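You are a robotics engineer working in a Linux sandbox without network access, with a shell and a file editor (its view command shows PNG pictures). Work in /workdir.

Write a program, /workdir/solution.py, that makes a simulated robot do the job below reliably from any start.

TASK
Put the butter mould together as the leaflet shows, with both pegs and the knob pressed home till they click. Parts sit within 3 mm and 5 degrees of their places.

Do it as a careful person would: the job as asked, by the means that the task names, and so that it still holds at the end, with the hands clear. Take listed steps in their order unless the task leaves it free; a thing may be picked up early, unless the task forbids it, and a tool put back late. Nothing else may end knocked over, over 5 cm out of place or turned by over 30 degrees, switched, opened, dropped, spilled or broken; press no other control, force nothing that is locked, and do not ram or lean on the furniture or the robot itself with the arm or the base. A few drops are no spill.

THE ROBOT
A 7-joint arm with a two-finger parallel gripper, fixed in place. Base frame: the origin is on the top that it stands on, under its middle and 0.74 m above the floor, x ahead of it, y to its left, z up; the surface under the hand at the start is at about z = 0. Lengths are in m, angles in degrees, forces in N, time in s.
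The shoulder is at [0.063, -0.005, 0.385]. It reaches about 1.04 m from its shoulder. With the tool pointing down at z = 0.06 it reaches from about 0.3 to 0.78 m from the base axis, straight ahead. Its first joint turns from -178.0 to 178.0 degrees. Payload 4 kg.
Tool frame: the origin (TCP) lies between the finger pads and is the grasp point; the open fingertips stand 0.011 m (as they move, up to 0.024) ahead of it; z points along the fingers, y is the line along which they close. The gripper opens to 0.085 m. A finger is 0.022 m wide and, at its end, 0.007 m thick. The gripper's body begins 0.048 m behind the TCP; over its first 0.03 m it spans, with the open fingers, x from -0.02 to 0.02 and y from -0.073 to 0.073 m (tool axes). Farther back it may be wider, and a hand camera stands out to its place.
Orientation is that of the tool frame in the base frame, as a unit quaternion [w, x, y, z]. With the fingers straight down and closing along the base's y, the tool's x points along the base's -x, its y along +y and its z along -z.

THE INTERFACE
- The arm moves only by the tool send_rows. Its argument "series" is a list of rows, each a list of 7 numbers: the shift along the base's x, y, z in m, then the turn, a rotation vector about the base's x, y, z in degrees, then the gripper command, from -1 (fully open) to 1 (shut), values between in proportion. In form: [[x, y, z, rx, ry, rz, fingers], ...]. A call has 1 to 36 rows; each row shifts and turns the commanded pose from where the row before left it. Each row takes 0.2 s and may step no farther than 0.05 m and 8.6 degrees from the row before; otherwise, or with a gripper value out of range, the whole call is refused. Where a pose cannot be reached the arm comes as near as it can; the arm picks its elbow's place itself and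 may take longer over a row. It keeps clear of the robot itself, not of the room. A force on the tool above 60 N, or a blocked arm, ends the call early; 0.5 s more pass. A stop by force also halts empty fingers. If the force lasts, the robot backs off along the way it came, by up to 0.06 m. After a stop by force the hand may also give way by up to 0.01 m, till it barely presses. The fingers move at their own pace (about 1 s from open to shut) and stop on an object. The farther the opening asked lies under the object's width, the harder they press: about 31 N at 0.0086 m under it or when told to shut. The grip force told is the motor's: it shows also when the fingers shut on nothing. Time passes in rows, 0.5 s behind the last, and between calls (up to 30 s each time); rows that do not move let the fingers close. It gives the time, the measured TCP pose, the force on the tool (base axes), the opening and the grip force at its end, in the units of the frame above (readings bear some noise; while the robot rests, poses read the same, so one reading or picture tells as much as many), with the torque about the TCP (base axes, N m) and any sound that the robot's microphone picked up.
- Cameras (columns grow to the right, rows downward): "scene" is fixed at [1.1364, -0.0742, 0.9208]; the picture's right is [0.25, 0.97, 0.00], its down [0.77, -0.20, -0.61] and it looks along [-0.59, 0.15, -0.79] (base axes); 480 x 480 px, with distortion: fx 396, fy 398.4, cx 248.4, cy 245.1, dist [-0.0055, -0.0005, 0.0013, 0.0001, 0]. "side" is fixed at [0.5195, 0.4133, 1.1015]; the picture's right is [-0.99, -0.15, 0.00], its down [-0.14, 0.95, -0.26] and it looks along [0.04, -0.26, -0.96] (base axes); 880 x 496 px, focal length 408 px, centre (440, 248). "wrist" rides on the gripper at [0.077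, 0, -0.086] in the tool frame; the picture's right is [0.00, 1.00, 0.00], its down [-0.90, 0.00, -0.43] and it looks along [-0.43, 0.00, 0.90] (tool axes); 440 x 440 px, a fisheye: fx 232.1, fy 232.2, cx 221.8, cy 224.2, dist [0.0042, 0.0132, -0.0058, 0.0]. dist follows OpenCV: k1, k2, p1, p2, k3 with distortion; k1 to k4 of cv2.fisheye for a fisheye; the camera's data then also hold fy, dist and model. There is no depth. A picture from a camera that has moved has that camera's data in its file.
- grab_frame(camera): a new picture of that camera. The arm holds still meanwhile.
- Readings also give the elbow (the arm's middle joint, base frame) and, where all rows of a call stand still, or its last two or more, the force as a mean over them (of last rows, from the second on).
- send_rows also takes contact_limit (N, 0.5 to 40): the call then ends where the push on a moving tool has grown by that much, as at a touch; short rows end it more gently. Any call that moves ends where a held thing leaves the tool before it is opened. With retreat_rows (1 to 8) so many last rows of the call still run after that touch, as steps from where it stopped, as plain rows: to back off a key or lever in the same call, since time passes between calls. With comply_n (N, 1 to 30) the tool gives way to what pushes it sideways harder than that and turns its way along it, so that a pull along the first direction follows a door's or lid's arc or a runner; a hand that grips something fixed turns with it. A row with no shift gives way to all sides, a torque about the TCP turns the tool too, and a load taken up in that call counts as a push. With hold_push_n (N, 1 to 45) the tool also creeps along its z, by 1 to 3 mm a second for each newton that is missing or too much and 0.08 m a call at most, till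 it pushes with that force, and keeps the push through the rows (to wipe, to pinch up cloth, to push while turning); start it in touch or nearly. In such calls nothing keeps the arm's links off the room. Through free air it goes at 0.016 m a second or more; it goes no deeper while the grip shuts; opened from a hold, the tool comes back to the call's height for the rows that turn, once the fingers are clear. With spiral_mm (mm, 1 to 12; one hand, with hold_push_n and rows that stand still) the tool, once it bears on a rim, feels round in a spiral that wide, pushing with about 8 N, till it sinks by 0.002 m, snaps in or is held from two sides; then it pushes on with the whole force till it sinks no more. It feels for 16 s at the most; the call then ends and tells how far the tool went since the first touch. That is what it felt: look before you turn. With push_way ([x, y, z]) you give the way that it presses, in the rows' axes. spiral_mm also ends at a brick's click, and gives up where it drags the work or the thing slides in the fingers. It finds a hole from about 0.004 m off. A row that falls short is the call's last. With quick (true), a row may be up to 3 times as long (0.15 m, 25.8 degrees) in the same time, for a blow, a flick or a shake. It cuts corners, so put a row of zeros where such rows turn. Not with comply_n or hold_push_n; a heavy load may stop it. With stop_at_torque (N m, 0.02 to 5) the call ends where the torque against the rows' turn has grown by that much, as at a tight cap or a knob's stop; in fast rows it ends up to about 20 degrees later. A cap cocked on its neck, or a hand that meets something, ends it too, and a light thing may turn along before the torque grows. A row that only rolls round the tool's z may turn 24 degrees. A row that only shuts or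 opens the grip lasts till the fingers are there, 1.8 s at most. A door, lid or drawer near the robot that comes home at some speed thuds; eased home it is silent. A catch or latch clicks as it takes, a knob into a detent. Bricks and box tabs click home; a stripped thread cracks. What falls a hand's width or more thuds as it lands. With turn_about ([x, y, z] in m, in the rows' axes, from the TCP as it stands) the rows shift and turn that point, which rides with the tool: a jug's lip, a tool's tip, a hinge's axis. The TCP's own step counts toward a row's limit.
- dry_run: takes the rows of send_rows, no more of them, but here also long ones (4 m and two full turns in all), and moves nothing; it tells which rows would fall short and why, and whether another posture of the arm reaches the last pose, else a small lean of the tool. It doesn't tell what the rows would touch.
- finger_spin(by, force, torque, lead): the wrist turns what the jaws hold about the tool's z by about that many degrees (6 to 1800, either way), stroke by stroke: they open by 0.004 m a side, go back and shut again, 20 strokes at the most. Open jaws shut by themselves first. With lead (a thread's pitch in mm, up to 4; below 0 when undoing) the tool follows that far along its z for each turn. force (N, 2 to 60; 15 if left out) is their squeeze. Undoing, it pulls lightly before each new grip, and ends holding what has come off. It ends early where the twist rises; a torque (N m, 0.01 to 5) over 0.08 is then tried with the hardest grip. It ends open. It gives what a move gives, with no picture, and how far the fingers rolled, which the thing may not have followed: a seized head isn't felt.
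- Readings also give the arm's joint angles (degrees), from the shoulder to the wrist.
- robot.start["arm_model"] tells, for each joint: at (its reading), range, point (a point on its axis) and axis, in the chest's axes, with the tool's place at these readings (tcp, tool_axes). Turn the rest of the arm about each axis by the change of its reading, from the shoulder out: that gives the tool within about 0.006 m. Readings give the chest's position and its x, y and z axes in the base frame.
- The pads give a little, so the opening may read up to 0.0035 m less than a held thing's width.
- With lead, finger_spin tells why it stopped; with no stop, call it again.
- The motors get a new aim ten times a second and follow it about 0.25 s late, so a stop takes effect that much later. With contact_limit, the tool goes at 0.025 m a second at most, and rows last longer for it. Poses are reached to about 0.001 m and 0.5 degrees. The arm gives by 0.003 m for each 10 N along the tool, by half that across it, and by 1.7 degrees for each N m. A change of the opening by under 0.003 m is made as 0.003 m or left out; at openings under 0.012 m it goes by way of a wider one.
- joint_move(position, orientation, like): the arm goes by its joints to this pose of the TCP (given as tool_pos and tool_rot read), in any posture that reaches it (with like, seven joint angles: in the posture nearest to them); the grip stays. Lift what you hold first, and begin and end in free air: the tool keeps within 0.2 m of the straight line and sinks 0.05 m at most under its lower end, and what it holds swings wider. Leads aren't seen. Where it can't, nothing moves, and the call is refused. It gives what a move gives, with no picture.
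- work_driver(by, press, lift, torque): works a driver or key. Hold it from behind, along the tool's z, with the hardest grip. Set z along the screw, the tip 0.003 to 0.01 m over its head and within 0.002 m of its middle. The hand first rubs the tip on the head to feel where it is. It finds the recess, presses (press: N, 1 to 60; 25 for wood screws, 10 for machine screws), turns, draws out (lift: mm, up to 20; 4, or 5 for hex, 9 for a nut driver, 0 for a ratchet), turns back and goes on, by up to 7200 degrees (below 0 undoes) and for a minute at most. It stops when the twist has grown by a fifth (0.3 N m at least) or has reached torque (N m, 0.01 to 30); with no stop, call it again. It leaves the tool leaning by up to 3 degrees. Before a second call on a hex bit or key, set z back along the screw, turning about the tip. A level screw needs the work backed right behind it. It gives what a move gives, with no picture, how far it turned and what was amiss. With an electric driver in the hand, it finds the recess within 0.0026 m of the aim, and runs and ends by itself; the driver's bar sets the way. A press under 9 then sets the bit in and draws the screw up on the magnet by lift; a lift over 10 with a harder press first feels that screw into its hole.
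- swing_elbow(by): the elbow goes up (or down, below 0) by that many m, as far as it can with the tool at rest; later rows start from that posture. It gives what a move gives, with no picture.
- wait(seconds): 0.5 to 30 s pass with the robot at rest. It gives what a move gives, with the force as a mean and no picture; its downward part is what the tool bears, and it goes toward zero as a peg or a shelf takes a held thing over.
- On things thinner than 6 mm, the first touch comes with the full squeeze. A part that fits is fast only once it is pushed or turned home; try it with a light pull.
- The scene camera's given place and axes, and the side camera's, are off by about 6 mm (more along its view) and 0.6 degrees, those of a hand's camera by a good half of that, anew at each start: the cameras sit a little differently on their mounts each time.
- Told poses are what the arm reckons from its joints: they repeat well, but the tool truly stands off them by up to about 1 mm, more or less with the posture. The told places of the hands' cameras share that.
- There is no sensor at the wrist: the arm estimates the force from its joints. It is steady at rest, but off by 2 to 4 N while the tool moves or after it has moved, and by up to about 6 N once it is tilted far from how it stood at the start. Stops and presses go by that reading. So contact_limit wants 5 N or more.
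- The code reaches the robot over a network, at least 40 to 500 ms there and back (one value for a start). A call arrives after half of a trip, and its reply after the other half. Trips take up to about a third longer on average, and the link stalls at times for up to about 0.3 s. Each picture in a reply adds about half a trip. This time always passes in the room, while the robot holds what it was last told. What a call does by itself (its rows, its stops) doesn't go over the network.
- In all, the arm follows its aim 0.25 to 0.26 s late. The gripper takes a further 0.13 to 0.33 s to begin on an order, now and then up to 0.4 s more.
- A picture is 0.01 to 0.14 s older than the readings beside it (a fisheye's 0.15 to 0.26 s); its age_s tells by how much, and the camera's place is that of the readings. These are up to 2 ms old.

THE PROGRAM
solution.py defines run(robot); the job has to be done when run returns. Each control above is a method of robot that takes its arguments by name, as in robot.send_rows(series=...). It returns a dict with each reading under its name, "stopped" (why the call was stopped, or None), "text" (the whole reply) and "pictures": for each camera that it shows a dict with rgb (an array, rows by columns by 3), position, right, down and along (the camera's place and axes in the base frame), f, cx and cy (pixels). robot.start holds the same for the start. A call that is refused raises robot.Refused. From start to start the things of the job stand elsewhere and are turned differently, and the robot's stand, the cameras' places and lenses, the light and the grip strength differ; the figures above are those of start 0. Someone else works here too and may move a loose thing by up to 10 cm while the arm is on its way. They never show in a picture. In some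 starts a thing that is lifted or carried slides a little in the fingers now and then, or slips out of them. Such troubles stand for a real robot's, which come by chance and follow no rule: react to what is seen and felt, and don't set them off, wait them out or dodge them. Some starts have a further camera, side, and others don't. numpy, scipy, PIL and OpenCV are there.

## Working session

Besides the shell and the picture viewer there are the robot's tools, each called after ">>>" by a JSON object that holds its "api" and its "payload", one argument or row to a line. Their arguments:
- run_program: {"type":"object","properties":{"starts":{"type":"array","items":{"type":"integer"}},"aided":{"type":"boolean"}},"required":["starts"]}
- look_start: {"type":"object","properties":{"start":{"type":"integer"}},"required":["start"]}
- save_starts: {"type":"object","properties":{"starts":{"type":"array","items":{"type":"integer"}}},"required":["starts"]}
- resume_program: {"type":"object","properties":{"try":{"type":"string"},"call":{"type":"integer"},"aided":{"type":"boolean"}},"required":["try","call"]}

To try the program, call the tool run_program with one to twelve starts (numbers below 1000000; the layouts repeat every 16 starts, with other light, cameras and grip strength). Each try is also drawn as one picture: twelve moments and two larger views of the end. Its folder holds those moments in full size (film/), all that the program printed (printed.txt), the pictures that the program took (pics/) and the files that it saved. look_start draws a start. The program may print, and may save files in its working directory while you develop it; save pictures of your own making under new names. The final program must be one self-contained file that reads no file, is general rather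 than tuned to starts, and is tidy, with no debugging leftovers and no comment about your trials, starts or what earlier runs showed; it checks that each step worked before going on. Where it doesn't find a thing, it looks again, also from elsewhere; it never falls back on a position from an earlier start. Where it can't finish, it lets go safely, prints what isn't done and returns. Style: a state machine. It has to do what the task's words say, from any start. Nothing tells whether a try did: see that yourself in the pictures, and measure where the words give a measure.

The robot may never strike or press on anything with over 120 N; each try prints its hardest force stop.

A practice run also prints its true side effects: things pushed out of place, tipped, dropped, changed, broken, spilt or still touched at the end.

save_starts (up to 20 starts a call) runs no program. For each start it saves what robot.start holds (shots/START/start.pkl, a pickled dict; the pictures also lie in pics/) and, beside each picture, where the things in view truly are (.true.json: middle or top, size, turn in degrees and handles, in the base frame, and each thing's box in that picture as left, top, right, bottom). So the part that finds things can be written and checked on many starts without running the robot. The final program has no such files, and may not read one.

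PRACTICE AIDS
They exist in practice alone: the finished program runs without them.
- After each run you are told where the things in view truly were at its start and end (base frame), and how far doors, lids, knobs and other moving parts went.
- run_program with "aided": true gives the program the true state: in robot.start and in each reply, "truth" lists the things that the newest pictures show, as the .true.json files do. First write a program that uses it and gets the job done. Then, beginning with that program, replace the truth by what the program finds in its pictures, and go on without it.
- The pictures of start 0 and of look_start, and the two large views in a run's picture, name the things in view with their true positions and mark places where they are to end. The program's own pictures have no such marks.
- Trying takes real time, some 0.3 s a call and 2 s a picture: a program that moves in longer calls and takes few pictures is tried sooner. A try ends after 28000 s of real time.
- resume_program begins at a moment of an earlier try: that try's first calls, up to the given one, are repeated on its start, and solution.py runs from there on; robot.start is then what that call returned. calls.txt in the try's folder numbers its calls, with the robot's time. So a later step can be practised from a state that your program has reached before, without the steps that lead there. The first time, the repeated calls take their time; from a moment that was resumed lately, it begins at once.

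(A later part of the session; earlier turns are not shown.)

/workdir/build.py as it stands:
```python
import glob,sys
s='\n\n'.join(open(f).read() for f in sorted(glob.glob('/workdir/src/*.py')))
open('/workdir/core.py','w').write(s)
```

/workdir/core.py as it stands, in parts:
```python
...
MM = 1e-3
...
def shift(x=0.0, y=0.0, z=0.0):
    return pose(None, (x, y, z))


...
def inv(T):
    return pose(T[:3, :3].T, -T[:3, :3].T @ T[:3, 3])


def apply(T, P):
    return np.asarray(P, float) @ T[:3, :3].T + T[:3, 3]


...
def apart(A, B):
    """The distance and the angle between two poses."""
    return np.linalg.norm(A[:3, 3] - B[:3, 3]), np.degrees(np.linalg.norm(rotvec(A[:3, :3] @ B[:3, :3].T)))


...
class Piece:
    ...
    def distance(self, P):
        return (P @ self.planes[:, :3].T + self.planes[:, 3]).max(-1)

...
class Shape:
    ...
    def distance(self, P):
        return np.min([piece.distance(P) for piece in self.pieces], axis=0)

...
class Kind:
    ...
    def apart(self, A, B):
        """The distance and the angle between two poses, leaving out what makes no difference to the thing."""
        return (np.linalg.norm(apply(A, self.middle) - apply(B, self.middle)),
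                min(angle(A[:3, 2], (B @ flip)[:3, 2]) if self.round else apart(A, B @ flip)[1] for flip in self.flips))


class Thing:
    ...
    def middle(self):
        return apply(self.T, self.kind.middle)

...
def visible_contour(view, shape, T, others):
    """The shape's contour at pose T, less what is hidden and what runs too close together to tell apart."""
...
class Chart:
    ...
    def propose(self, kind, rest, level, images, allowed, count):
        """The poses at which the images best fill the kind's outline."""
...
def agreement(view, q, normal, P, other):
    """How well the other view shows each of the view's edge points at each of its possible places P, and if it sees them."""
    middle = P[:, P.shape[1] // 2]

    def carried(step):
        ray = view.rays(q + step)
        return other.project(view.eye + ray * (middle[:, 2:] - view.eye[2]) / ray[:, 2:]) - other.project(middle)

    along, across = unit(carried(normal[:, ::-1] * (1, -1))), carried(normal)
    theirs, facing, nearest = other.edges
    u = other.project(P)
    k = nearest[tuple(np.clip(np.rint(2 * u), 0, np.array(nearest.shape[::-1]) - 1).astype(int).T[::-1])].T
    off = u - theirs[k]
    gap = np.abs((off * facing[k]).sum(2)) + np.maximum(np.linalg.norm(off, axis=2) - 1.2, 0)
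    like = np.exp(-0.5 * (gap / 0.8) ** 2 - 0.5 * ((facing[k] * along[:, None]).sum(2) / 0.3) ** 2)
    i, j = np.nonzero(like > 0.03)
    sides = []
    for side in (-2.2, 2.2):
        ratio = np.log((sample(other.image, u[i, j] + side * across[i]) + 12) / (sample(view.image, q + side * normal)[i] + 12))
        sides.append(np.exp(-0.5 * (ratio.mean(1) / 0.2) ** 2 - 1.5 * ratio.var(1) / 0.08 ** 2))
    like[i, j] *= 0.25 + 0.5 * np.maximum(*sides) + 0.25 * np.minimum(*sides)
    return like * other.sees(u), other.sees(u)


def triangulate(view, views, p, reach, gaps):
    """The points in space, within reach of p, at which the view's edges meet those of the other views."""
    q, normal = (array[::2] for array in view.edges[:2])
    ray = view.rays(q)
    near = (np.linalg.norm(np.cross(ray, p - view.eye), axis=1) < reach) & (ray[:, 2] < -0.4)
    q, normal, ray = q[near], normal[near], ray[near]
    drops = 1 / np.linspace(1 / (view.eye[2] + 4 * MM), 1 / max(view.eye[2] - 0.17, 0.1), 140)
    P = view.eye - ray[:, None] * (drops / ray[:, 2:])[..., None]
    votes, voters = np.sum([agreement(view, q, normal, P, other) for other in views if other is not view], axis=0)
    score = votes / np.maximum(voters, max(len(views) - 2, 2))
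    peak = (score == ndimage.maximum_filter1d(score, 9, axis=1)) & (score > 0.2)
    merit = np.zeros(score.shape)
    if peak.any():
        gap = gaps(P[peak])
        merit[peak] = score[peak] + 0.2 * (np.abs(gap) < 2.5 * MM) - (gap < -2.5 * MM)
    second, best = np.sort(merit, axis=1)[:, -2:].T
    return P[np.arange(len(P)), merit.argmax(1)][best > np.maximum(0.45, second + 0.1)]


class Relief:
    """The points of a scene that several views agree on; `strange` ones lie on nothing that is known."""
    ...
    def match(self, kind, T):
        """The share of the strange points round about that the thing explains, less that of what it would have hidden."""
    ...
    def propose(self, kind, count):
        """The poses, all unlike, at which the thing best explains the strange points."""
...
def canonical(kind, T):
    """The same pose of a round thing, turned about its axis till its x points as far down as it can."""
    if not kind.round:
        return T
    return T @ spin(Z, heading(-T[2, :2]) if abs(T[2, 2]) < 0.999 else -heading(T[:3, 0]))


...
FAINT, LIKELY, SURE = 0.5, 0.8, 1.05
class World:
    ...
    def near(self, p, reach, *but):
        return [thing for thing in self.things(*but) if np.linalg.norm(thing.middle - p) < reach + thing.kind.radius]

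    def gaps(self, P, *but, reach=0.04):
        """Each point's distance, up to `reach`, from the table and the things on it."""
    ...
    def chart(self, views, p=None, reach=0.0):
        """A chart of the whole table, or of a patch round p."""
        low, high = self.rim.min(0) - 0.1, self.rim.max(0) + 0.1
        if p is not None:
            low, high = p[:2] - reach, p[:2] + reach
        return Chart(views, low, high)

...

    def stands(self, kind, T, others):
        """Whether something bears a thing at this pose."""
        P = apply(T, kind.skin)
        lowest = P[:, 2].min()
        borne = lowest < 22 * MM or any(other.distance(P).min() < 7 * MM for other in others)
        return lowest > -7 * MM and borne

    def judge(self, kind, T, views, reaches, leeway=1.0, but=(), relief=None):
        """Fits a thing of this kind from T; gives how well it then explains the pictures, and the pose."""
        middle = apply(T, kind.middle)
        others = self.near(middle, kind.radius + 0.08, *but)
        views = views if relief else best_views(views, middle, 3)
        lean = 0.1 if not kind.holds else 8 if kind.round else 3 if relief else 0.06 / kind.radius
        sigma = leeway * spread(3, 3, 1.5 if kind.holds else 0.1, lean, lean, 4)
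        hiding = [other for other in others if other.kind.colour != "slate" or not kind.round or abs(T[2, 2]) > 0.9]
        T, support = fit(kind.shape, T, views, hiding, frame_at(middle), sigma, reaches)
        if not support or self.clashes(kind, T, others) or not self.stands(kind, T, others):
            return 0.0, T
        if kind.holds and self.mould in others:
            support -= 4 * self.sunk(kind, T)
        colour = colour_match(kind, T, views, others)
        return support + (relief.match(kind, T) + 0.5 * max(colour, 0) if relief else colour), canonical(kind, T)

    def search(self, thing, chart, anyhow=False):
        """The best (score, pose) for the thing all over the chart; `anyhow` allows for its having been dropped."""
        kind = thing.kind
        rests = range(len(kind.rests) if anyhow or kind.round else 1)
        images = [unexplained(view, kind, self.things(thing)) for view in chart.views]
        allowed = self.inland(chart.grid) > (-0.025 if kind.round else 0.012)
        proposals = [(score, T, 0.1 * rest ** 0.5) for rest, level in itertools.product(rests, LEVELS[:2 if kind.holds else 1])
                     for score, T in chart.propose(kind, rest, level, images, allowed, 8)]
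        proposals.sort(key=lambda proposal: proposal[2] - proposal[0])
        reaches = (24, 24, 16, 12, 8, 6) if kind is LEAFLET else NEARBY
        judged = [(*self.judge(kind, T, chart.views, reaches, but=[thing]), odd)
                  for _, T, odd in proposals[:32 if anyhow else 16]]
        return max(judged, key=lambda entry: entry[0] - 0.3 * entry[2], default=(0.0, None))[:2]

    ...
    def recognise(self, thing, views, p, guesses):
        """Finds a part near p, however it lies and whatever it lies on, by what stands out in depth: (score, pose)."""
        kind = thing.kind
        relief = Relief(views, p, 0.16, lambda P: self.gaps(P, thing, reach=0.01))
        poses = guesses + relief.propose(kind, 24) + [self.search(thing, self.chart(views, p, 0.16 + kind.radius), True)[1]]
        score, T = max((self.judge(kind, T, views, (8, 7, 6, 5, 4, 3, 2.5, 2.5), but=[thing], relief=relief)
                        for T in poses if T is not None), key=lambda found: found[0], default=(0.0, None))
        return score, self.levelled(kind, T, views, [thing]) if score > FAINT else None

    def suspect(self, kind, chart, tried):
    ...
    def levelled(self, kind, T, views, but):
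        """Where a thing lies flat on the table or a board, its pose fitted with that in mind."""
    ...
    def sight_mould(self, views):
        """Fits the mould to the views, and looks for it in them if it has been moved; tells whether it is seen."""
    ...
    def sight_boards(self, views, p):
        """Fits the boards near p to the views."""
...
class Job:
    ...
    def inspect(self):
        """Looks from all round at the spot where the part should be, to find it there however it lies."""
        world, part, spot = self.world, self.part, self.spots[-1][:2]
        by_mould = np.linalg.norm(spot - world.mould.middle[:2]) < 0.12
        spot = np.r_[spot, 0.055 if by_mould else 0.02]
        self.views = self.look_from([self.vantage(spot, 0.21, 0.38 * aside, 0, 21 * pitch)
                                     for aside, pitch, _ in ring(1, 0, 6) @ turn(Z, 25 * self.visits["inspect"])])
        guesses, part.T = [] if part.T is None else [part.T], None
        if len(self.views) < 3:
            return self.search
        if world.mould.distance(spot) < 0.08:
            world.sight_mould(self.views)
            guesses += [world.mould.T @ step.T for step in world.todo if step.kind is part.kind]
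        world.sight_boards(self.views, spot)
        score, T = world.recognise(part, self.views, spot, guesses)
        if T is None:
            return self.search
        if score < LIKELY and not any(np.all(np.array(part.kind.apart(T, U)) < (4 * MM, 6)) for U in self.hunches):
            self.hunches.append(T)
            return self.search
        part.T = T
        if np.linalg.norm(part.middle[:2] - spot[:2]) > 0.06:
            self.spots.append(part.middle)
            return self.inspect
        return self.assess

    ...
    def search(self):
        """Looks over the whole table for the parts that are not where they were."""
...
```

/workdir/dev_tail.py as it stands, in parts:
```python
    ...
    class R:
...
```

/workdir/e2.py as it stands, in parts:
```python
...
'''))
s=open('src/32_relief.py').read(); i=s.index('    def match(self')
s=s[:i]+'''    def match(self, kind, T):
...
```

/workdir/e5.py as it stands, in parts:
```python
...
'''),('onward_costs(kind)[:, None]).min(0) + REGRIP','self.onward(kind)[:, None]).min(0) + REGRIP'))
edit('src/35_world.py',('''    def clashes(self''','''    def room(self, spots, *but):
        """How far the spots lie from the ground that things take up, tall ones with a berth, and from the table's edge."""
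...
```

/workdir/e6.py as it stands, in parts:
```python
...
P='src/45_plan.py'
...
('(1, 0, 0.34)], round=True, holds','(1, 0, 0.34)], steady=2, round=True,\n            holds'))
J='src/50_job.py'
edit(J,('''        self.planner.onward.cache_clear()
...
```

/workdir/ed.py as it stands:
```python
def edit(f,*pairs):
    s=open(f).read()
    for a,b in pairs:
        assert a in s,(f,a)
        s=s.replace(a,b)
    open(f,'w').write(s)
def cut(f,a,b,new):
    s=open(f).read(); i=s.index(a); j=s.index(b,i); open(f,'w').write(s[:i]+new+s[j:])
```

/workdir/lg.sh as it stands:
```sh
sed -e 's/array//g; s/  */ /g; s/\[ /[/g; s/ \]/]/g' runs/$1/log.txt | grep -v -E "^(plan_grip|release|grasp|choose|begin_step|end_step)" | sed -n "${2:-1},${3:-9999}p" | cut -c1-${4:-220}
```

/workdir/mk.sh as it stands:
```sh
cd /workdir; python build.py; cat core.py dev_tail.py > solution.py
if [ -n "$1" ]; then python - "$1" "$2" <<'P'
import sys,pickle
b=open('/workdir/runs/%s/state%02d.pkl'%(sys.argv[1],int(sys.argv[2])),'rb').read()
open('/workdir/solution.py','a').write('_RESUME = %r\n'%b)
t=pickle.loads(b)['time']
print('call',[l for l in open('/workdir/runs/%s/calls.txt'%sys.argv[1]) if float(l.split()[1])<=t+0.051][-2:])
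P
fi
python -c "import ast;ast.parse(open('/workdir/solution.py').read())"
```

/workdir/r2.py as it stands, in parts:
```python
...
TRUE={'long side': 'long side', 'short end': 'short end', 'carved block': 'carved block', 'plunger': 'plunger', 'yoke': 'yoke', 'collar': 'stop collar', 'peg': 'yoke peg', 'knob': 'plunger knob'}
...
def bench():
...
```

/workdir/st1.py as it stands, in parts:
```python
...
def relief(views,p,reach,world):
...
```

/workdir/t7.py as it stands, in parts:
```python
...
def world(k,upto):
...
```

```bash
cd /workdir && python - <<'P'
from ed import *
edit('src/32_relief.py',
("(ratio.mean(1) / 0.2) ** 2","(ratio.mean(1) / 0.5) ** 2"),
("""    second, best = np.sort(merit, axis=1)[:, -2:].T
    return P[np.arange(len(P)), merit.argmax(1)][best > np.maximum(0.45, second + 0.1)]
""","""    second, best = np.sort(merit, axis=1)[:, -2:].T
    chosen = np.arange(len(P)), merit.argmax(1)
    return P[chosen][(best > np.maximum(0.45, second + 0.1)) & (score[chosen] > 0.45)]
"""))
edit('src/35_world.py',
("""        return support + (relief.match(kind, T) + 0.5 * max(colour, 0) if relief else colour), canonical(kind, T)
""","""        if relief:
            return support + max(relief.match(kind, T) + 0.5 * max(colour, 0), colour, support * self.seated(kind, T)), canonical(kind, T)
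        return support + colour, canonical(kind, T)
"""),
("""    def stands(self, kind, T, others):""","""    def seats(self, kind):
        \"\"\"Poses along the ways into the seats that are still empty for this kind of part.\"\"\"
        return [self.mould.T @ shift(z=z) @ step.T for step in self.todo if step.kind is kind
                for z in np.linspace(0, step.depth, 1 + round(step.depth / 0.009))]

    def seated(self, kind, T):
        return any(np.all(np.array(kind.apart(T, seat)) < (6 * MM, 12)) for seat in self.seats(kind))

    def stands(self, kind, T, others):"""),
("""    def search(self, thing, chart, anyhow=False):
        \"\"\"The best (score, pose) for the thing all over the chart; `anyhow` allows for its having been dropped.\"\"\"
""","""    def search(self, thing, chart, anyhow=False):
        \"\"\"The best (score, pose) for the thing all over the chart; `anyhow` allows for its having been dropped.\"\"\"
"""),
("""        poses = guesses + relief.propose(kind, 24) + [self.search(thing, self.chart(views, p, 0.16 + kind.radius), True)[1]]
""","""        poses = guesses + relief.propose(kind, 24) + [self.search(thing, self.chart(views, p, 0.16 + kind.radius), True)[1]]
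        poses += [T for T in self.seats(kind) if np.linalg.norm(T[:2, 3] - p[:2]) < 0.16]
"""))
edit('src/50_job.py',
("""            guesses += [world.mould.T @ step.T for step in world.todo if step.kind is part.kind]
""",""))
P
sh mk.sh
cat > b2.py <<'P'
"""benchmark: best right and best wrong candidate per scene; second pass with the true thing known (phantoms)"""
from r2 import *
import core
sel=sys.argv[1].split(',') if len(sys.argv)>1 and sys.argv[1] not in '01' else None
half=int(sys.argv[1]) if sel is None and len(sys.argv)>1 else None
for n,(key,T,get) in enumerate(bench()):
    if sel and '%s:%d'%(key[0][-2:],key[1]) not in sel or half is not None and n%2!=half: continue
    W,part,V,e=get(); kind=part.kind; spot=e['spot'][:2]; t0=time.time()
    by=np.linalg.norm(spot-W.mould.middle[:2])<.12; spot=np.r_[spot,.055 if by else .02]
    if W.mould.distance(spot)<.08: W.sight_mould(V)
    W.sight_boards(V,spot); log=[]; j0=W.judge
    def judge(kind,U,views,reaches,**k):
        r=j0(kind,U,views,reaches,**k)
        if k.get('relief'): log.append(r)
        return r
    W.judge=judge; s,U=W.recognise(part,V,spot,[])
    ok=lambda U: kind.apart(U,T)[0]<3*MM and kind.apart(U,T)[1]<(12 if kind.round else 5)
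    right=max([a for a,b in log if ok(b)],default=-1); wrong=max([(a,kind.apart(b,T)) for a,b in log if not ok(b)],default=(-1,(0,0)))
    print(key[0][-2:],'%3d %-12s right %.2f wrong %.2f (%3.0f mm %3.0f deg) off %3.0f  %.0fs'%(key[1],kind.name,right,wrong[0],wrong[1][0]*1e3,wrong[1][1],1e3*np.linalg.norm(apply(T,kind.middle)[:2]-spot[:2]),time.time()-t0),'SEATED' if W.seated(kind,T) else '','' if right>max(wrong[0],.8) else '<<<',flush=True)
P
(OMP_NUM_THREADS=1 python b2.py 0 > v/b2a.txt 2>&1 &); OMP_NUM_THREADS=1 timeout 560 python b2.py 1 > v/b2b.txt 2>&1; sleep 5; cat v/b2a.txt v/b2b.txt | sort
```

```text
35  18 carved block right 1.49 wrong 0.99 ( 11 mm   1 deg) off  56  18s  
35  36 long side    right 1.03 wrong 0.48 ( 15 mm   2 deg) off   1  17s SEATED 
35  49 long side    right 1.11 wrong 1.21 (  0 mm 180 deg) off  80  15s  <<<
35  67 long side    right 1.78 wrong 1.47 (  0 mm 180 deg) off   2  16s  
35 101 short end    right 1.45 wrong 1.02 (  0 mm 180 deg) off   9  12s  
35 195 short end    right 1.34 wrong 1.05 ( 87 mm  90 deg) off   1  14s  
35 213 short end    right 1.80 wrong 1.37 (  0 mm 180 deg) off   2  12s  
36  18 carved block right 1.45 wrong 0.95 ( 11 mm   1 deg) off   7  17s  
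36  36 long side    right 1.22 wrong 1.04 (  0 mm 180 deg) off   1  17s SEATED 
36  47 long side    right 1.70 wrong 1.54 (  0 mm 180 deg) off   0  14s  
36  56 long side    right 1.66 wrong 1.35 (  0 mm 180 deg) off  50  18s  
36  77 long side    right 1.42 wrong 1.00 ( 26 mm   1 deg) off  25  19s  
36  88 short end    right 1.89 wrong 1.52 (  0 mm 180 deg) off   0  12s  
36 117 short end    right 0.76 wrong 0.73 (  5 mm   4 deg) off  31  16s  <<<
36 157 plunger      right 1.14 wrong 0.85 (  0 mm   6 deg) off  17  19s  
36 190 yoke         right 1.51 wrong 1.09 (  8 mm   0 deg) off  56  16s  
37  36 long side    right 1.22 wrong 1.08 (  0 mm 180 deg) off   1  20s SEATED 
37  47 short end    right 1.60 wrong 1.18 (  0 mm 180 deg) off  12  13s  
37  52 short end    right 1.73 wrong 1.28 (  0 mm 180 deg) off  27  22s  
37  89 plunger      right 1.66 wrong 1.11 (  5 mm  14 deg) off   0  12s  
37  95 plunger      right 1.45 wrong 0.70 ( 16 mm   4 deg) off   1  20s  
37 146 peg          right 1.20 wrong 0.72 (  3 mm   5 deg) off   3  19s SEATED 
37 159 peg          right -1.00 wrong 0.14 (278 mm  92 deg) off 214  16s SEATED <<<
37 172 peg          right -1.00 wrong 0.33 (283 mm  20 deg) off 180  18s SEATED <<<
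38  36 long side    right 1.29 wrong 1.09 (  0 mm 180 deg) off   0  19s SEATED 
38  56 short end    right 1.26 wrong 0.83 (  0 mm 180 deg) off   1  21s SEATED 
38  80 plunger      right 1.10 wrong 0.73 ( 34 mm   1 deg) off  81  16s SEATED 
```

```bash
cd /workdir && sleep 20; cat v/b2a.txt v/b2b.txt | sort | tail -4; pgrep -f b2.py
```

```text
38  56 short end    right 1.26 wrong 0.83 (  0 mm 180 deg) off   1  21s SEATED 
38  67 plunger      right 1.15 wrong 0.54 ( 34 mm   0 deg) off   1  16s SEATED 
38  80 plunger      right 1.10 wrong 0.73 ( 34 mm   1 deg) off  81  16s SEATED 
38  93 plunger      right 0.95 wrong 0.64 ( 34 mm   1 deg) off  80  17s SEATED 
```

```bash
cd /workdir && python - <<'P'
from ed import *
edit('src/35_world.py',
("""        if relief:
            return support + max(relief.match(kind, T) + 0.5 * max(colour, 0), colour, support * self.seated(kind, T)), canonical(kind, T)
        return support + colour, canonical(kind, T)
""","""        if relief:
            colour = max(colour, relief.match(kind, T) + 0.5 * max(colour, 0), support * self.seated(kind, T))
        return support + colour, canonical(kind, T)
"""),
("""        return score, self.levelled(kind, T, views, [thing]) if score > FAINT else None
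""","""        found = score > LIKELY or score > FAINT and not self.seated(kind, T)
        return score, self.levelled(kind, T, views, [thing]) if found else None
"""))
edit('src/50_job.py',
("""        world, part, spot = self.world, self.part, self.spots[-1][:2]
        by_mould = np.linalg.norm(spot - world.mould.middle[:2]) < 0.12
        spot = np.r_[spot, 0.055 if by_mould else 0.02]
""","""        world, part, step, spot = self.world, self.part, self.step, self.spots[-1][:2]
        top = max(world.mould.kind.corners[:, 2].max(), apply(step.T, step.kind.corners)[:, 2].max())
        spot = np.r_[spot, 0.6 * top if np.linalg.norm(spot - world.mould.middle[:2]) < 0.12 else 0.02]
"""))
P
sh mk.sh
cat > b3.py <<'P'
"""phantom scores at the empty seats, with the true part removed from the world"""
from r2 import *
import core
half=int(sys.argv[1])
for n,(key,T,get) in enumerate(bench()):
    if n%2!=half: continue
    W,part,V,e=get(); kind=part.kind; spot=e['spot'][:2]
    if np.linalg.norm(spot-W.mould.middle[:2])>.2: continue
    spot=np.r_[spot,.055]; ok=W.sight_mould(V); R=Relief(V,spot,.16,lambda P:W.gaps(P,part,reach=.01)); out=[]
    for k in {s.kind for s in W.todo[:3]}:
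        res=[W.judge(k,U,V,(8,7,6,5,4,3,2.5,2.5),but=[part],relief=R) for U in W.seats(k)]
        res=[(s,U) for s,U in res if W.seated(k,U) and (k is not kind or kind.apart(U,T)[0]>.008)]
        if res: s,U=max(res,key=lambda r:r[0]); out.append('%s %.2f z%.0f'%(k.name,s,U[2,3]*1e3))
    print(key[0][-2:],key[1],kind.name,ok,'SEATED' if W.seated(kind,T) else '',out,flush=True)
P
(OMP_NUM_THREADS=1 python b3.py 0 > v/b2a.txt 2>&1 &); OMP_NUM_THREADS=1 timeout 560 python b3.py 1 > v/b2b.txt 2>&1; sleep 15; cat v/b2a.txt v/b2b.txt | sort
```

```text
35 18 carved block True  ['long side 0.33 z32']
35 36 long side True SEATED ['long side 0.48 z41', 'short end 0.25 z31']
35 49 long side True  ['long side 0.49 z44', 'short end 0.28 z31']
35 67 long side True  ['long side 1.06 z25', 'short end 0.28 z32']
36 117 short end True  ['long side 0.25 z35', 'short end 0.23 z90', 'plunger 0.35 z82']
36 157 plunger True  ['long side 0.20 z37', 'short end 0.27 z62', 'plunger 0.43 z80']
36 18 carved block True  ['long side 0.25 z37']
36 190 yoke True  ['long side 0.23 z33', 'short end 0.28 z61', 'plunger 0.35 z80']
36 36 long side True SEATED ['long side 0.47 z44', 'short end 0.24 z40']
36 56 long side True  ['long side 0.23 z33', 'short end 0.32 z30']
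36 77 long side True  ['long side 0.45 z33', 'short end 0.31 z49']
36 88 short end True  ['long side 0.26 z33', 'short end 0.32 z60']
37 146 peg True SEATED ['collar 0.29 z110', 'peg 0.27 z83', 'knob 0.14 z132']
37 172 peg True SEATED ['collar 0.19 z112', 'peg 0.44 z102', 'knob 0.23 z124']
37 36 long side True SEATED ['long side 0.37 z44', 'short end 0.32 z31']
37 52 short end True  ['short end 1.43 z90', 'plunger 0.54 z80']
38 36 long side True SEATED ['long side 0.46 z44', 'short end 0.32 z33']
38 56 short end True SEATED ['yoke 0.31 z96', 'short end 0.53 z50', 'plunger 0.60 z81']
38 67 plunger True SEATED ['yoke 0.19 z98', 'peg 0.29 z76', 'plunger 0.54 z80']
38 80 plunger True SEATED ['yoke 0.25 z91', 'peg 0.28 z74', 'plunger 0.73 z80']
38 93 plunger True SEATED ['yoke 0.23 z88', 'peg 0.29 z89', 'plunger 0.64 z80']
```

```bash
cd /workdir && cat > t1.py <<'P'
from r2 import *
for key,T,get in bench():
    if key not in (('018_start35',67),('020_start37',52)): continue
    W,part,V,e=get()
    print(key,e['built'],e['placed'],'T',(apply(inv(W.mould.T)@T,part.kind.middle)*1e3).round(0))
    for t in e['truth']:
        if t['name']==TRUE[part.kind.name]: print('  ',(apply(inv(W.mould.T),t['centre'])*1e3).round(0),t['tilt'])
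P
python t1.py
```

```text
('018_start35', 67) [0] 2 T [ -3. 103.  16.]
   [  0. -32.  58.] 0
   [ -2. 102.  16.] 70
('020_start37', 52) [0, 1, 2] 3 T [-209.  -37.   19.]
   [-210.  -38.   19.] 90
   [-268. -118.   37.] 0
```

```bash
cd /workdir && cat > t1.py <<'P'
from r2 import *
for key,T,get in bench():
    if key not in (('020_start37',52),): continue
    W,part,V,e=get(); k=part.kind; spot=np.r_[e['spot'][:2],.055]; W.sight_mould(V); R=Relief(V,spot,.16,lambda P:W.gaps(P,part,reach=.01))
    print((apply(inv(W.mould.T),spot)*1e3).round(0))
    for U in W.seats(k):
        s,U=W.judge(k,U,V,(8,7,6,5,4,3,2.5,2.5),but=[part],relief=R); oth=W.near(apply(U,k.middle),k.radius+.08,part)
        print('%.2f'%s,(apply(inv(W.mould.T),U[:3,3])*1e3).round(0),'match %.2f'%R.match(k,U),[len(visible_contour(v,k.shape,U,oth)[0]) for v in V])
P
python t1.py
```

```text
[-191.  -57.   55.]
0.29 [-57.  -1.  32.] match -0.29 [178, 182, 183, 72, 66, 73]
0.22 [-56.  -1.  41.] match -0.41 [177, 190, 177, 72, 52, 57]
0.34 [-56.  -1.  53.] match -0.51 [157, 166, 198, 42, 45, 39]
0.33 [-56.   1.  62.] match -0.57 [160, 157, 192, 42, 40, 37]
0.38 [-57.   0.  71.] match -0.57 [161, 140, 185, 47, 38, 50]
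0.32 [-57.  -1.  79.] match -0.56 [145, 131, 169, 44, 33, 44]
0.30 [-57.  -2.  89.] match -0.47 [137, 128, 155, 36, 23, 39]
0.48 [56.  1. 33.] match 0.00 [1, 60, 6, 0, 0, 0]
0.15 [55.  1. 42.] match 0.00 [4, 50, 5, 0, 0, 0]
0.38 [50. -1. 50.] match 0.00 [18, 63, 23, 0, 0, 0]
0.42 [53.  0. 61.] match 0.00 [12, 57, 23, 0, 0, 0]
0.68 [55.  0. 70.] match 0.00 [5, 38, 21, 0, 0, 0]
0.73 [54.  0. 80.] match 0.00 [1, 24, 17, 0, 0, 0]
1.43 [58. -2. 90.] match 0.00 [0, 4, 5, 0, 0, 0]
```

```bash
cd /workdir && sh mk.sh; echo "_DROP, _RATE, _TRAIL, _DRAG = range(6, 11), 0.8, 90, ()" >> solution.py
```

```text
(no output)
```

>>> {"api": "run_program", "payload": {
  "starts": [39,40,41,42],
  "aided": true
}}

```text
start 39: the program ran to its end; ended at 2368 s after 1104 calls; force stops 0; side effects: none; picture: runs/021_start39/film.png
truly, at the start (base frame, m): butter mould base middle [0.478, 0.156, 0.045], turned 134.0 degrees; long side middle [0.66, -0.092, 0.04], turned 123.0 degrees; short end middle [0.751, -0.034, 0.037], turned 123.0 degrees; long side middle [0.706, -0.063, 0.04], turned 123.0 degrees; short end middle [0.796, -0.004, 0.037], turned 123.0 degrees; carved block middle [0.332, 0.347, 0.018], turned -124.0 degrees; plunger middle [0.261, 0.566, 0.044], turned -159.0 degrees; yoke middle [0.245, 0.295, 0.022], turned 135.0 degrees; stop collar middle [0.26, 0.38, 0.014], turned -97.0 degrees; yoke peg middle [0.415, 0.442, 0.009], turned -38.0 degrees; yoke peg middle [0.421, 0.404, 0.017], turned 137.0 degrees; plunger knob middle [0.221, 0.431, 0.023], turned -173.0 degrees; slotted board middle [0.728, -0.048, 0.009], turned 123.0 degrees; leaflet middle [0.412, -0.283, 0.133], turned 136.0 degrees
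truly, at the end (base frame, m): butter mould base middle [0.446, 0.111, 0.045], turned 134.0 degrees; long side middle [0.469, 0.133, 0.058], turned 134.0 degrees; short end middle [0.485, 0.071, 0.061], turned 44.0 degrees; long side middle [0.423, 0.088, 0.058], turned 134.0 degrees; short end middle [0.407, 0.151, 0.061], turned -136.0 degrees; carved block middle [0.446, 0.111, 0.036], turned -45.0 degrees; plunger middle [0.445, 0.111, 0.09], turned 135.0 degrees; yoke middle [0.445, 0.111, 0.096], turned 134.0 degrees; stop collar middle [0.445, 0.111, 0.108], turned -96.0 degrees; yoke peg middle [0.378, 0.18, 0.097], turned -87.0 degrees; yoke peg middle [0.513, 0.042, 0.097], turned 153.0 degrees; plunger knob middle [0.445, 0.111, 0.137], turned -167.0 degrees; butter board middle [0.308, 0.357, 0.013], turned 135.0 degrees; slotted board middle [0.728, -0.048, 0.009], turned 123.0 degrees; leaflet middle [0.412, -0.283, 0.133], turned 136.0 degrees
The butter mould is put together.
calibrate | | | | recover inspect inspect lay_down recover inspect inspect lay_down locate lay_down locate | | | DROP-align recover inspect | lay_down locate DROP-align recover inspect align | DROP-low recover inspect inspect make_room locate make_room drag inspect lay_down locate align align lay_down locate recover inspect inspect align align align insert align align insert put_aside lay_down locate align align align insert press inspect inspect lay_down locate align insert press | | DROP-align recover inspect | t2368

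start 40: the program ran to its end; ended at 1617 s after 947 calls; force stops 1, the hardest at 68 N; side effects: none; picture: runs/021_start40/film.png
truly, at the start (base frame, m): butter mould base middle [0.532, 0.04, 0.045], turned 133.0 degrees; long side middle [0.694, -0.206, 0.04], turned 131.0 degrees; short end middle [0.776, -0.135, 0.037], turned 131.0 degrees; long side middle [0.735, -0.17, 0.04], turned 131.0 degrees; short end middle [0.817, -0.099, 0.037], turned 131.0 degrees; carved block middle [0.415, 0.199, 0.018], turned 130.0 degrees; plunger middle [0.299, 0.295, 0.052], turned 135.0 degrees; yoke middle [0.281, 0.189, 0.022], turned 135.0 degrees; stop collar middle [0.423, 0.365, 0.006], turned 66.0 degrees; yoke peg middle [0.453, 0.315, 0.011], turned 13.0 degrees; yoke peg middle [0.588, 0.294, 0.009], turned 180.0 degrees; plunger knob middle [0.34, 0.415, 0.023], turned 124.0 degrees; leaflet middle [0.441, -0.356, 0.133], turned 137.0 degrees
truly, at the end (base frame, m): butter mould base middle [0.532, 0.04, 0.045], turned 133.0 degrees; long side middle [0.555, 0.062, 0.058], turned 133.0 degrees; short end middle [0.57, -0.002, 0.061], turned -137.0 degrees; long side middle [0.508, 0.018, 0.058], turned 133.0 degrees; short end middle [0.493, 0.081, 0.061], turned 43.0 degrees; carved block middle [0.532, 0.04, 0.036], turned 133.0 degrees; plunger middle [0.529, 0.038, 0.091], turned 133.0 degrees; yoke middle [0.528, 0.038, 0.096], turned 136.0 degrees; stop collar middle [0.423, 0.365, 0.006], turned 66.0 degrees; yoke peg middle [0.597, -0.03, 0.097], turned -92.0 degrees; yoke peg middle [0.239, 0.43, 0.009], turned 90.0 degrees; plunger knob middle [0.34, 0.415, 0.023], turned 124.0 degrees; butter board middle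 [0.343, 0.251, 0.013], turned 135.0 degrees
Not done: peg, collar, knob
| | | | | | | DROP-carry recover inspect | lay_down locate DROP-align recover inspect | align align insert align insert put_aside align insert align insert align insert put_aside align insert align insert align insert put_aside align insert align insert align insert press inspect inspect lay_down locate align align lay_down locate locate lay_down locate give_up t1617

start 41: the program ran to its end; ended at 1300 s after 627 calls; force stops 0; side effects: none; picture: runs/021_start41/film.png
truly, at the start (base frame, m): butter mould base middle [0.516, -0.05, 0.045], turned 135.0 degrees; long side middle [0.702, -0.269, 0.04], turned 128.0 degrees; short end middle [0.787, -0.202, 0.037], turned 128.0 degrees; long side middle [0.745, -0.235, 0.04], turned 128.0 degrees; short end middle [0.829, -0.169, 0.037], turned 128.0 degrees; carved block middle [0.38, 0.16, 0.018], turned 175.0 degrees; plunger middle [0.263, 0.358, 0.044], turned 139.0 degrees; yoke middle [0.281, 0.118, 0.022], turned 135.0 degrees; stop collar middle [0.455, 0.242, 0.013], turned 146.0 degrees; yoke peg middle [0.509, 0.183, 0.012], turned 14.0 degrees; yoke peg middle [0.409, 0.342, 0.009], turned -93.0 degrees; plunger knob middle [0.386, 0.369, 0.015], turned -150.0 degrees; butter board middle [0.343, 0.18, 0.013], turned 135.0 degrees
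truly, at the end (base frame, m): butter mould base middle [0.516, -0.05, 0.045], turned 135.0 degrees; long side middle [0.539, -0.027, 0.058], turned 135.0 degrees; short end middle [0.557, -0.089, 0.061], turned 45.0 degrees; long side middle [0.494, -0.072, 0.058], turned 135.0 degrees; short end middle [0.477, -0.01, 0.061], turned 45.0 degrees; carved block middle [0.517, -0.049, 0.036], turned 135.0 degrees; plunger middle [0.517, -0.049, 0.09], turned 135.0 degrees; yoke middle [0.517, -0.049, 0.096], turned 135.0 degrees; stop collar middle [0.517, -0.049, 0.108], turned 172.0 degrees; yoke peg middle [0.448, 0.018, 0.097], turned 56.0 degrees; yoke peg middle [0.584, -0.117, 0.097], turned -149.0 degrees; plunger knob middle [0.517, -0.049, 0.137], turned -144.0 degrees; butter board middle [0.343, 0.18, 0.013], turned 135.0 degrees; slotted board middle [0.766, -0.219, 0.009], turned 128.0 degrees
The butter mould is put together.
| recover inspect align | | | | align | | DROP-align recover inspect align | lay_down locate DROP-align recover inspect align | align lay_down locate align | DROP-carry recover inspect | | t1300

start 42: the program ran to its end; ended at 1548 s after 678 calls; force stops 0; side effects: none; picture: runs/021_start42/film.png
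truly, at the start (base frame, m): butter mould base middle [0.522, 0.037, 0.045], turned 129.0 degrees; long side middle [0.691, -0.18, 0.04], turned 128.0 degrees; short end middle [0.777, -0.114, 0.037], turned 128.0 degrees; long side middle [0.734, -0.147, 0.04], turned 128.0 degrees; short end middle [0.819, -0.08, 0.037], turned 128.0 degrees; carved block middle [0.387, 0.207, 0.018], turned 135.0 degrees; plunger middle [0.255, 0.409, 0.044], turned 26.0 degrees; yoke middle [0.281, 0.189, 0.022], turned 135.0 degrees; stop collar middle [0.388, 0.356, 0.014], turned 47.0 degrees; yoke peg middle [0.575, 0.311, 0.009], turned 21.0 degrees; yoke peg middle [0.402, 0.288, 0.017], turned 57.0 degrees; plunger knob middle [0.305, 0.301, 0.023], turned -28.0 degrees; leaflet middle [0.408, -0.383, 0.133], turned 130.0 degrees; slotted board middle [0.755, -0.13, 0.009], turned 128.0 degrees
truly, at the end (base frame, m): butter mould base middle [0.522, 0.038, 0.045], turned 129.0 degrees; long side middle [0.547, 0.058, 0.058], turned 129.0 degrees; short end middle [0.558, -0.006, 0.061], turned -141.0 degrees; long side middle [0.498, 0.017, 0.058], turned 129.0 degrees; short end middle [0.487, 0.081, 0.061], turned 39.0 degrees; carved block middle [0.522, 0.038, 0.036], turned 129.0 degrees; plunger middle [0.523, 0.038, 0.09], turned -51.0 degrees; yoke middle [0.523, 0.038, 0.096], turned 129.0 degrees; stop collar middle [0.524, 0.037, 0.108], turned 32.0 degrees; yoke peg middle [0.462, 0.112, 0.097], turned -21.0 degrees; yoke peg middle [0.583, -0.037, 0.097], turned 94.0 degrees; plunger knob middle [0.523, 0.038, 0.137], turned -42.0 degrees; butter board middle [0.343, 0.251, 0.013], turned 135.0 degrees; slotted board middle [0.755, -0.13, 0.009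], turned 128.0 degrees
The butter mould is put together.
| | | | | | | DROP-mid recover inspect | lay_down locate | inspect locate inspect locate inspect locate inspect locate inspect DROP-align recover inspect align | DROP-align recover inspect | DROP-mid recover inspect | t1548
```

```bash
cd /workdir; n=$(sh lg.sh 021_start40 | grep -n "plunger" | head -1 | cut -d: -f1); sh lg.sh 021_start40 $n $((n+150)) 190
```

```text
locate plunger t357.2 pic 58
 track plunger 1.57 [300. 295. 52.] by [-1. 1. -1.] TRUE-est [-0.7 0.4 0.5] tilt 0/0.0 yaw 135.0/135.0
assess plunger t363.0 pic 60
 in_place False 347.1 mm 2.1 deg TRUE-est [-233.4 255. -37.7] tilt 0/0.0 yaw 135.0/132.9
 plan 1.7 direct True w16 open 26 tilt 0 tcp [0. 0. 79.]
approach plunger t363.0 pic 60
 send 1 {} t376 z87.2 off [0.1 0. -0.] F [0.4 -0.5 2.6] w16.0 
lift plunger t375.9 pic 61
 part [-0.5 0. -0.1 -0.1 -0.2 0.1] TRUE-est [-0.3 0.4 0.6] tilt 0/0.2 yaw 135.0/-45.1
carry plunger t379.9 pic 63
 stance 0.0 tilt 0 early 0
align plunger t385.4 pic 63
 held TRUE-est [0.6 0.9 0.6] tilt 0/0.3 yaw 133.0/-47.3
insert plunger t390.1 pic 66
 lowered [0. 0.] to 0.0: -0.2
 at [0.6 0. -0.2 -0. -0.2 0.2]
check plunger t405.2 pic 66
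 in_place True 0.5 mm 0.6 deg TRUE-est [-0.4 0.9 0.3] tilt 0/0.0 yaw 133.0/132.8
locate yoke t405.2 pic 67
 track yoke 1.44 [281. 189. 22.] by [0. -0. 0.] TRUE-est [-0.1 0.3 -0.] tilt 0/0.0 yaw 135.0/135.0
assess yoke t411.6 pic 69
 in_place False 301.2 mm 2.2 deg TRUE-est [-251.4 148.9 -74.2] tilt 0/0.0 yaw 135.0/132.8
 track collar 0.66 [424. 365. 6.] by [0. 0. 0.] TRUE-est [-0.6 0.2 -0.] tilt 0/0.0 yaw 66.0/0.0
 plan 1.7 direct True w50 open 60 tilt 0 tcp [0. 0. -8.]
approach yoke t411.6 pic 69
 send 1 {} t429 z36.0 off [0.2 0.1 0.1] F [-0.3 2.4 -0.7] w49.9 
lift yoke t428.9 pic 70
 part [0.2 0. -0.2 -0. 0.1 0.1] TRUE-est [-0.5 0.2 0.3] tilt 0/179.8 yaw 135.0/134.9
carry yoke t433.1 pic 72
FORCED DROP carry
 stance 0.0 tilt 0 early 0
recover yoke t435.3 pic 72
 send 1 {} t437 z109.3 off [0. 0. 0.] F [0.6 0.3 -2.2] w0.0 
inspect yoke t441.0 pic 72
 board butter board [-0.79 1.57 -0.13]
 recog 1.68 spot [281. 189. 20.] 6 views (([282., 189., 22.]), 'on mould', ([280., 83., 22.]), 'up', ([-0., 0., -1.])) TRUE-est [-0.8 0. -0.] tilt 0/180.0 yaw 135.0/-45.0
 cpu 15.6
assess yoke t459.0 pic 78
 in_place False 300.8 mm 2.1 deg TRUE-est [-251.4 148.9 -74.2] tilt 0/0.0 yaw 135.0/132.8
 track collar 0.00 [424. 365. 6.] by [0. 0. 0.] TRUE-est [-0.6 0.2 -0.] tilt 0/0.0 yaw 66.0/0.0
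 plan 1.7 direct True w50 open 60 tilt 0 tcp [0. 0. -8.]
approach yoke t459.0 pic 78
 send 1 {} t490 z36.0 off [0.5 -0.3 0.1] F [2.6 -3.3 0.6] w49.9 
lift yoke t489.5 pic 79
 part [0.5 0.1 -0.8 -0. -0.2 -0.4] TRUE-est [-0.1 -0.1 -0.1] tilt 0/179.8 yaw 135.0/-45.3
carry yoke t493.7 pic 81
 stance 1.4 tilt 0 early 5
align yoke t498.9 pic 81
 held TRUE-est [-0.2 0.1 0.1] tilt 0/179.8 yaw 133.0/-47.4
insert yoke t503.8 pic 84
 lowered [0. 0.] to 5.0: 4.4
 at [0.5 -0.2 -4.4 0. -0.1 -0.2]
check yoke t518.2 pic 84
 in_place True 0.6 mm 0.7 deg TRUE-est [0.6 1.2 -0.1] tilt 0/0.0 yaw 132.0/132.9
locate peg t518.2 pic 85
 track peg 1.42 [454. 315. 13.] by [0. -0. 1.] TRUE-est [-0.6 -0. -1.5] tilt 98/98.0 yaw 14.0/-88.5
assess peg t525.9 pic 87
 in_place False 383.7 mm 98.0 deg TRUE-est [-9.7 324.5 -87.5] tilt 90/0.0 yaw 180.0/132.9
 plan 30.3 direct False w18 open 28 tilt 15 tcp [22. 0. 31.]
 cpu 26.4
approach peg t525.9 pic 87
 send 1 {} t569 z32.7 off [0.1 0.2 0.1] F [2.8 -1.1 1.4] w17.5 
lift peg t569.0 pic 88
 part [0.4 0.1 0.1 -0. -0. 0.2] TRUE-est [-0.5 -0. -0.6] tilt 98/97.9 yaw 14.0/29.2
carry peg t573.2 pic 90
 stance 25.6 tilt 7 early 5
lay_down peg t573.2 pic 90
 send 18 {'contact_limit': 6} t593 z32.8 off [0.3 0.4 4.6] F [-0.2 1. 2.4] w17.5 STOP row 18: touch 
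locate peg t598.7 pic 90
 track peg 1.45 [241. 430. 10.] by [1. -1. -1.] TRUE-est [-0.9 0.3 -0.7] tilt 90/89.4 yaw -61.0/29.3
assess peg t607.5 pic 92
 in_place False 588.8 mm 89.4 deg TRUE-est [-9.7 324.5 -87.5] tilt 90/0.0 yaw 180.0/132.9
 plan 12.7 direct True w18 open 28 tilt 37 tcp [-20. 0. 42.]
approach peg t607.5 pic 92
 send 1 {} t624 z28.8 off [-0. 0.3 -0.4] F [4.4 0.9 3.7] w17.9 
lift peg t624.2 pic 93
 part [-0.7 -0. -0.1 0. 0.3 0.] TRUE-est [-1.9 -0.4 -0.3] tilt 90/89.0 yaw -61.0/23.4
carry peg t628.3 pic 95
 stance 7.1 tilt 52 early 14
align peg t640.7 pic 95
FORCED DROP align
 held TRUE-est [-1.9 -0.4 -0.3] tilt 90/89.0 yaw -61.0/23.4
recover peg t644.2 pic 95
 send 1 {} t646 z225.7 off [0.1 0.1 0.2] F [-1.1 -4.1 -4.4] w0.0 
inspect peg t649.6 pic 95
 recog 1.22 spot [598. -30. 80.] 6 views (([598., -30., 116.]), 'on mould', ([-96., -1., 116.]), 'up', ([-0.05, -0. , 1.])) TRUE-est [0.2 1. -0.1] tilt 2/2.6 yaw -93.0/83.0
 cpu 12.5
assess peg t670.2 pic 101
 in_place True 0.7 mm 2.7 deg TRUE-est [0.5 1.6 19.8] tilt 2/0.0 yaw -93.0/132.7
press peg t670.2 pic 101
 send 1 {} t690 z192.4 off [-0.1 0.1 -0.1] F [0.4 1.2 -0.5] w0.0 
 send 36 {'contact_limit': 20} t696 z143.1 off [-0. -0.9 30.6] F [-0.7 -0.8 2.] w0.0 STOP row 22: touch heard: snap
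check peg t701.4 pic 101
locate peg t701.4 pic 102
 track peg 1.14 [588. 294. 10.] by [-1. 2. 1.] TRUE-est [-0.2 -0.3 -0.8] tilt 90/87.7 yaw 180.0/-89.9
assess peg t707.4 pic 104
 in_place False 236.2 mm 87.7 deg TRUE-est [129.4 -140.6 0.5] tilt 1/0.0 yaw -93.0/132.7
 plan 12.6 direct True w18 open 28 tilt 28 tcp [19. 0. 42.]
approach peg t707.4 pic 104
 send 1 {} t729 z29.8 off [0.3 -0.4 0.1] F [-0.3 -2.5 -0.5] w17.5 
lift peg t728.6 pic 105
 part [0.2 0.2 0.1 -0. 0. 0.1] TRUE-est [-0.3 1.5 -0.4] tilt 90/87.6 yaw 180.0/94.7
carry peg t732.7 pic 107
 stance 8.1 tilt 60 early 14
align peg t741.7 pic 107
 hole [0.89 1.18]
 hole [1.12 0.69]
 part SLID [8. 0.2 -2.2 -0.1 -21. 0.1] TRUE-est [-0.2 -1.6 -3.] tilt 2/20.9 yaw 145.0/87.8
 held TRUE-est [-0.2 -1.6 -3.] tilt 2/20.9 yaw 145.0/87.8
carry peg t745.7 pic 110
 stance 4.6 tilt 39 early 14
align peg t749.5 pic 110
 hole [0.94 1.12]
 hole [0.91 1.05]
 held TRUE-est [0.1 0.5 -3.9] tilt 23/0.1 yaw 147.0/88.2
insert peg t754.9 pic 113
 send 9 {'contact_limit': 8} t757 z149.7 off [-0.1 0.1 10.8] F [1.4 1.7 3.1] w17.5 STOP row 5: touch 
 lowered [0.91 1.05] to 19.8: 30.6
 send 10 {'contact_limit': 8} t761 z149.6 off [-0. 0.5 10.7] F [1.7 2.4 2.5] w17.5 STOP row 5: touch 
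 lowered [2.21 1.05] to 19.8: 30.5
 send 10 {'contact_limit': 8} t764 z149.9 off [-0.1 -0.2 11.] F [2.1 3.1 3.5] w17.5 STOP row 5: touch 
 lowered [1.56 2.17] to 19.8: 30.8
 send 10 {'contact_limit': 8} t768 z149.6 off [0.3 0.2 10.7] F [2.1 3.2 1.8] w17.5 STOP row 6: touch 
 lowered [0.26 2.17] to 19.8: 30.5
 send 9 {'contact_limit': 8} t772 z149.5 off [-0.4 0.3 10.6] F [2. 3.4 4.1] w17.5 STOP row 5: touch 
 lowered [-0.39 1.05] to 19.8: 30.4
 send 10 {'contact_limit': 8} t775 z149.4 off [0.2 0.5 10.5] F [0.7 3.1 2.4] w17.5 STOP row 6: touch 
 lowered [0.26 -0.08] to 19.8: 30.3
 send 9 {'contact_limit': 8} t779 z149.7 off [-0.1 -0.6 10.8] F [2. 3.3 2.9] w17.5 STOP row 5: touch 
 lowered [1.56 -0.08] to 19.8: 30.6
 at [-0.5 -1.1 67.7 0.2 -0.2 -0.1]
align peg t781.1 pic 113
 part [8.3 0.2 -2.2 -0.1 -20.9 0.1] TRUE-est [-0.1 0.6 -3.] tilt 26/0.3 yaw 147.0/88.0
 hole [1.09 1.27]
 hole [1. 0.92]
 held TRUE-est [-0.8 0.9 -3.6] tilt 25/0.3 yaw 147.0/88.0
insert peg t785.6 pic 116
 send 9 {'contact_limit': 8} t788 z149.3 off [0.7 0.1 10.3] F [1.6 3. 3.3] w17.5 STOP row 6: touch 
 lowered [1. 0.92] to 19.8: 30.1
 send 9 {'contact_limit': 8} t792 z149.2 off [0.1 0. 10.2] F [1.2 2.9 2.8] w17.5 STOP row 5: touch 
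 lowered [3.5 0.92] to 19.8: 30.0
 send 9 {'contact_limit': 8} t796 z149.0 off [-0.4 -0.3 10.] F [3.4 3.1 3.8] w17.5 STOP row 5: touch 
 lowered [2.77 2.69] to 19.8: 29.8
 send 9 {'contact_limit': 8} t799 z149.0 off [0.5 -0.5 10.] F [1.7 2.6 1.6] w17.5 STOP row 6: touch 
 lowered [1. 3.42] to 19.8: 29.8
 send 9 {'contact_limit': 8} t803 z149.1 off [-0.3 0.6 10.1] F [1. 2.6 3.9] w17.5 STOP row 5: touch 
 lowered [-0.77 2.69] to 19.8: 29.9
 send 9 {'contact_limit': 8} t807 z149.1 off [-0.5 -0.4 10.1] F [2.2 2.7 4.4] w17.5 STOP row 5: touch 
 lowered [-1.5 0.92] to 19.8: 29.9
 send 9 {'contact_limit': 8} t810 z148.7 off [0.5 0.4 9.7] F [2.1 3. 2.4] w17.5 STOP row 5: touch 
 lowered [-0.77 -0.85] to 19.8: 29.5
```

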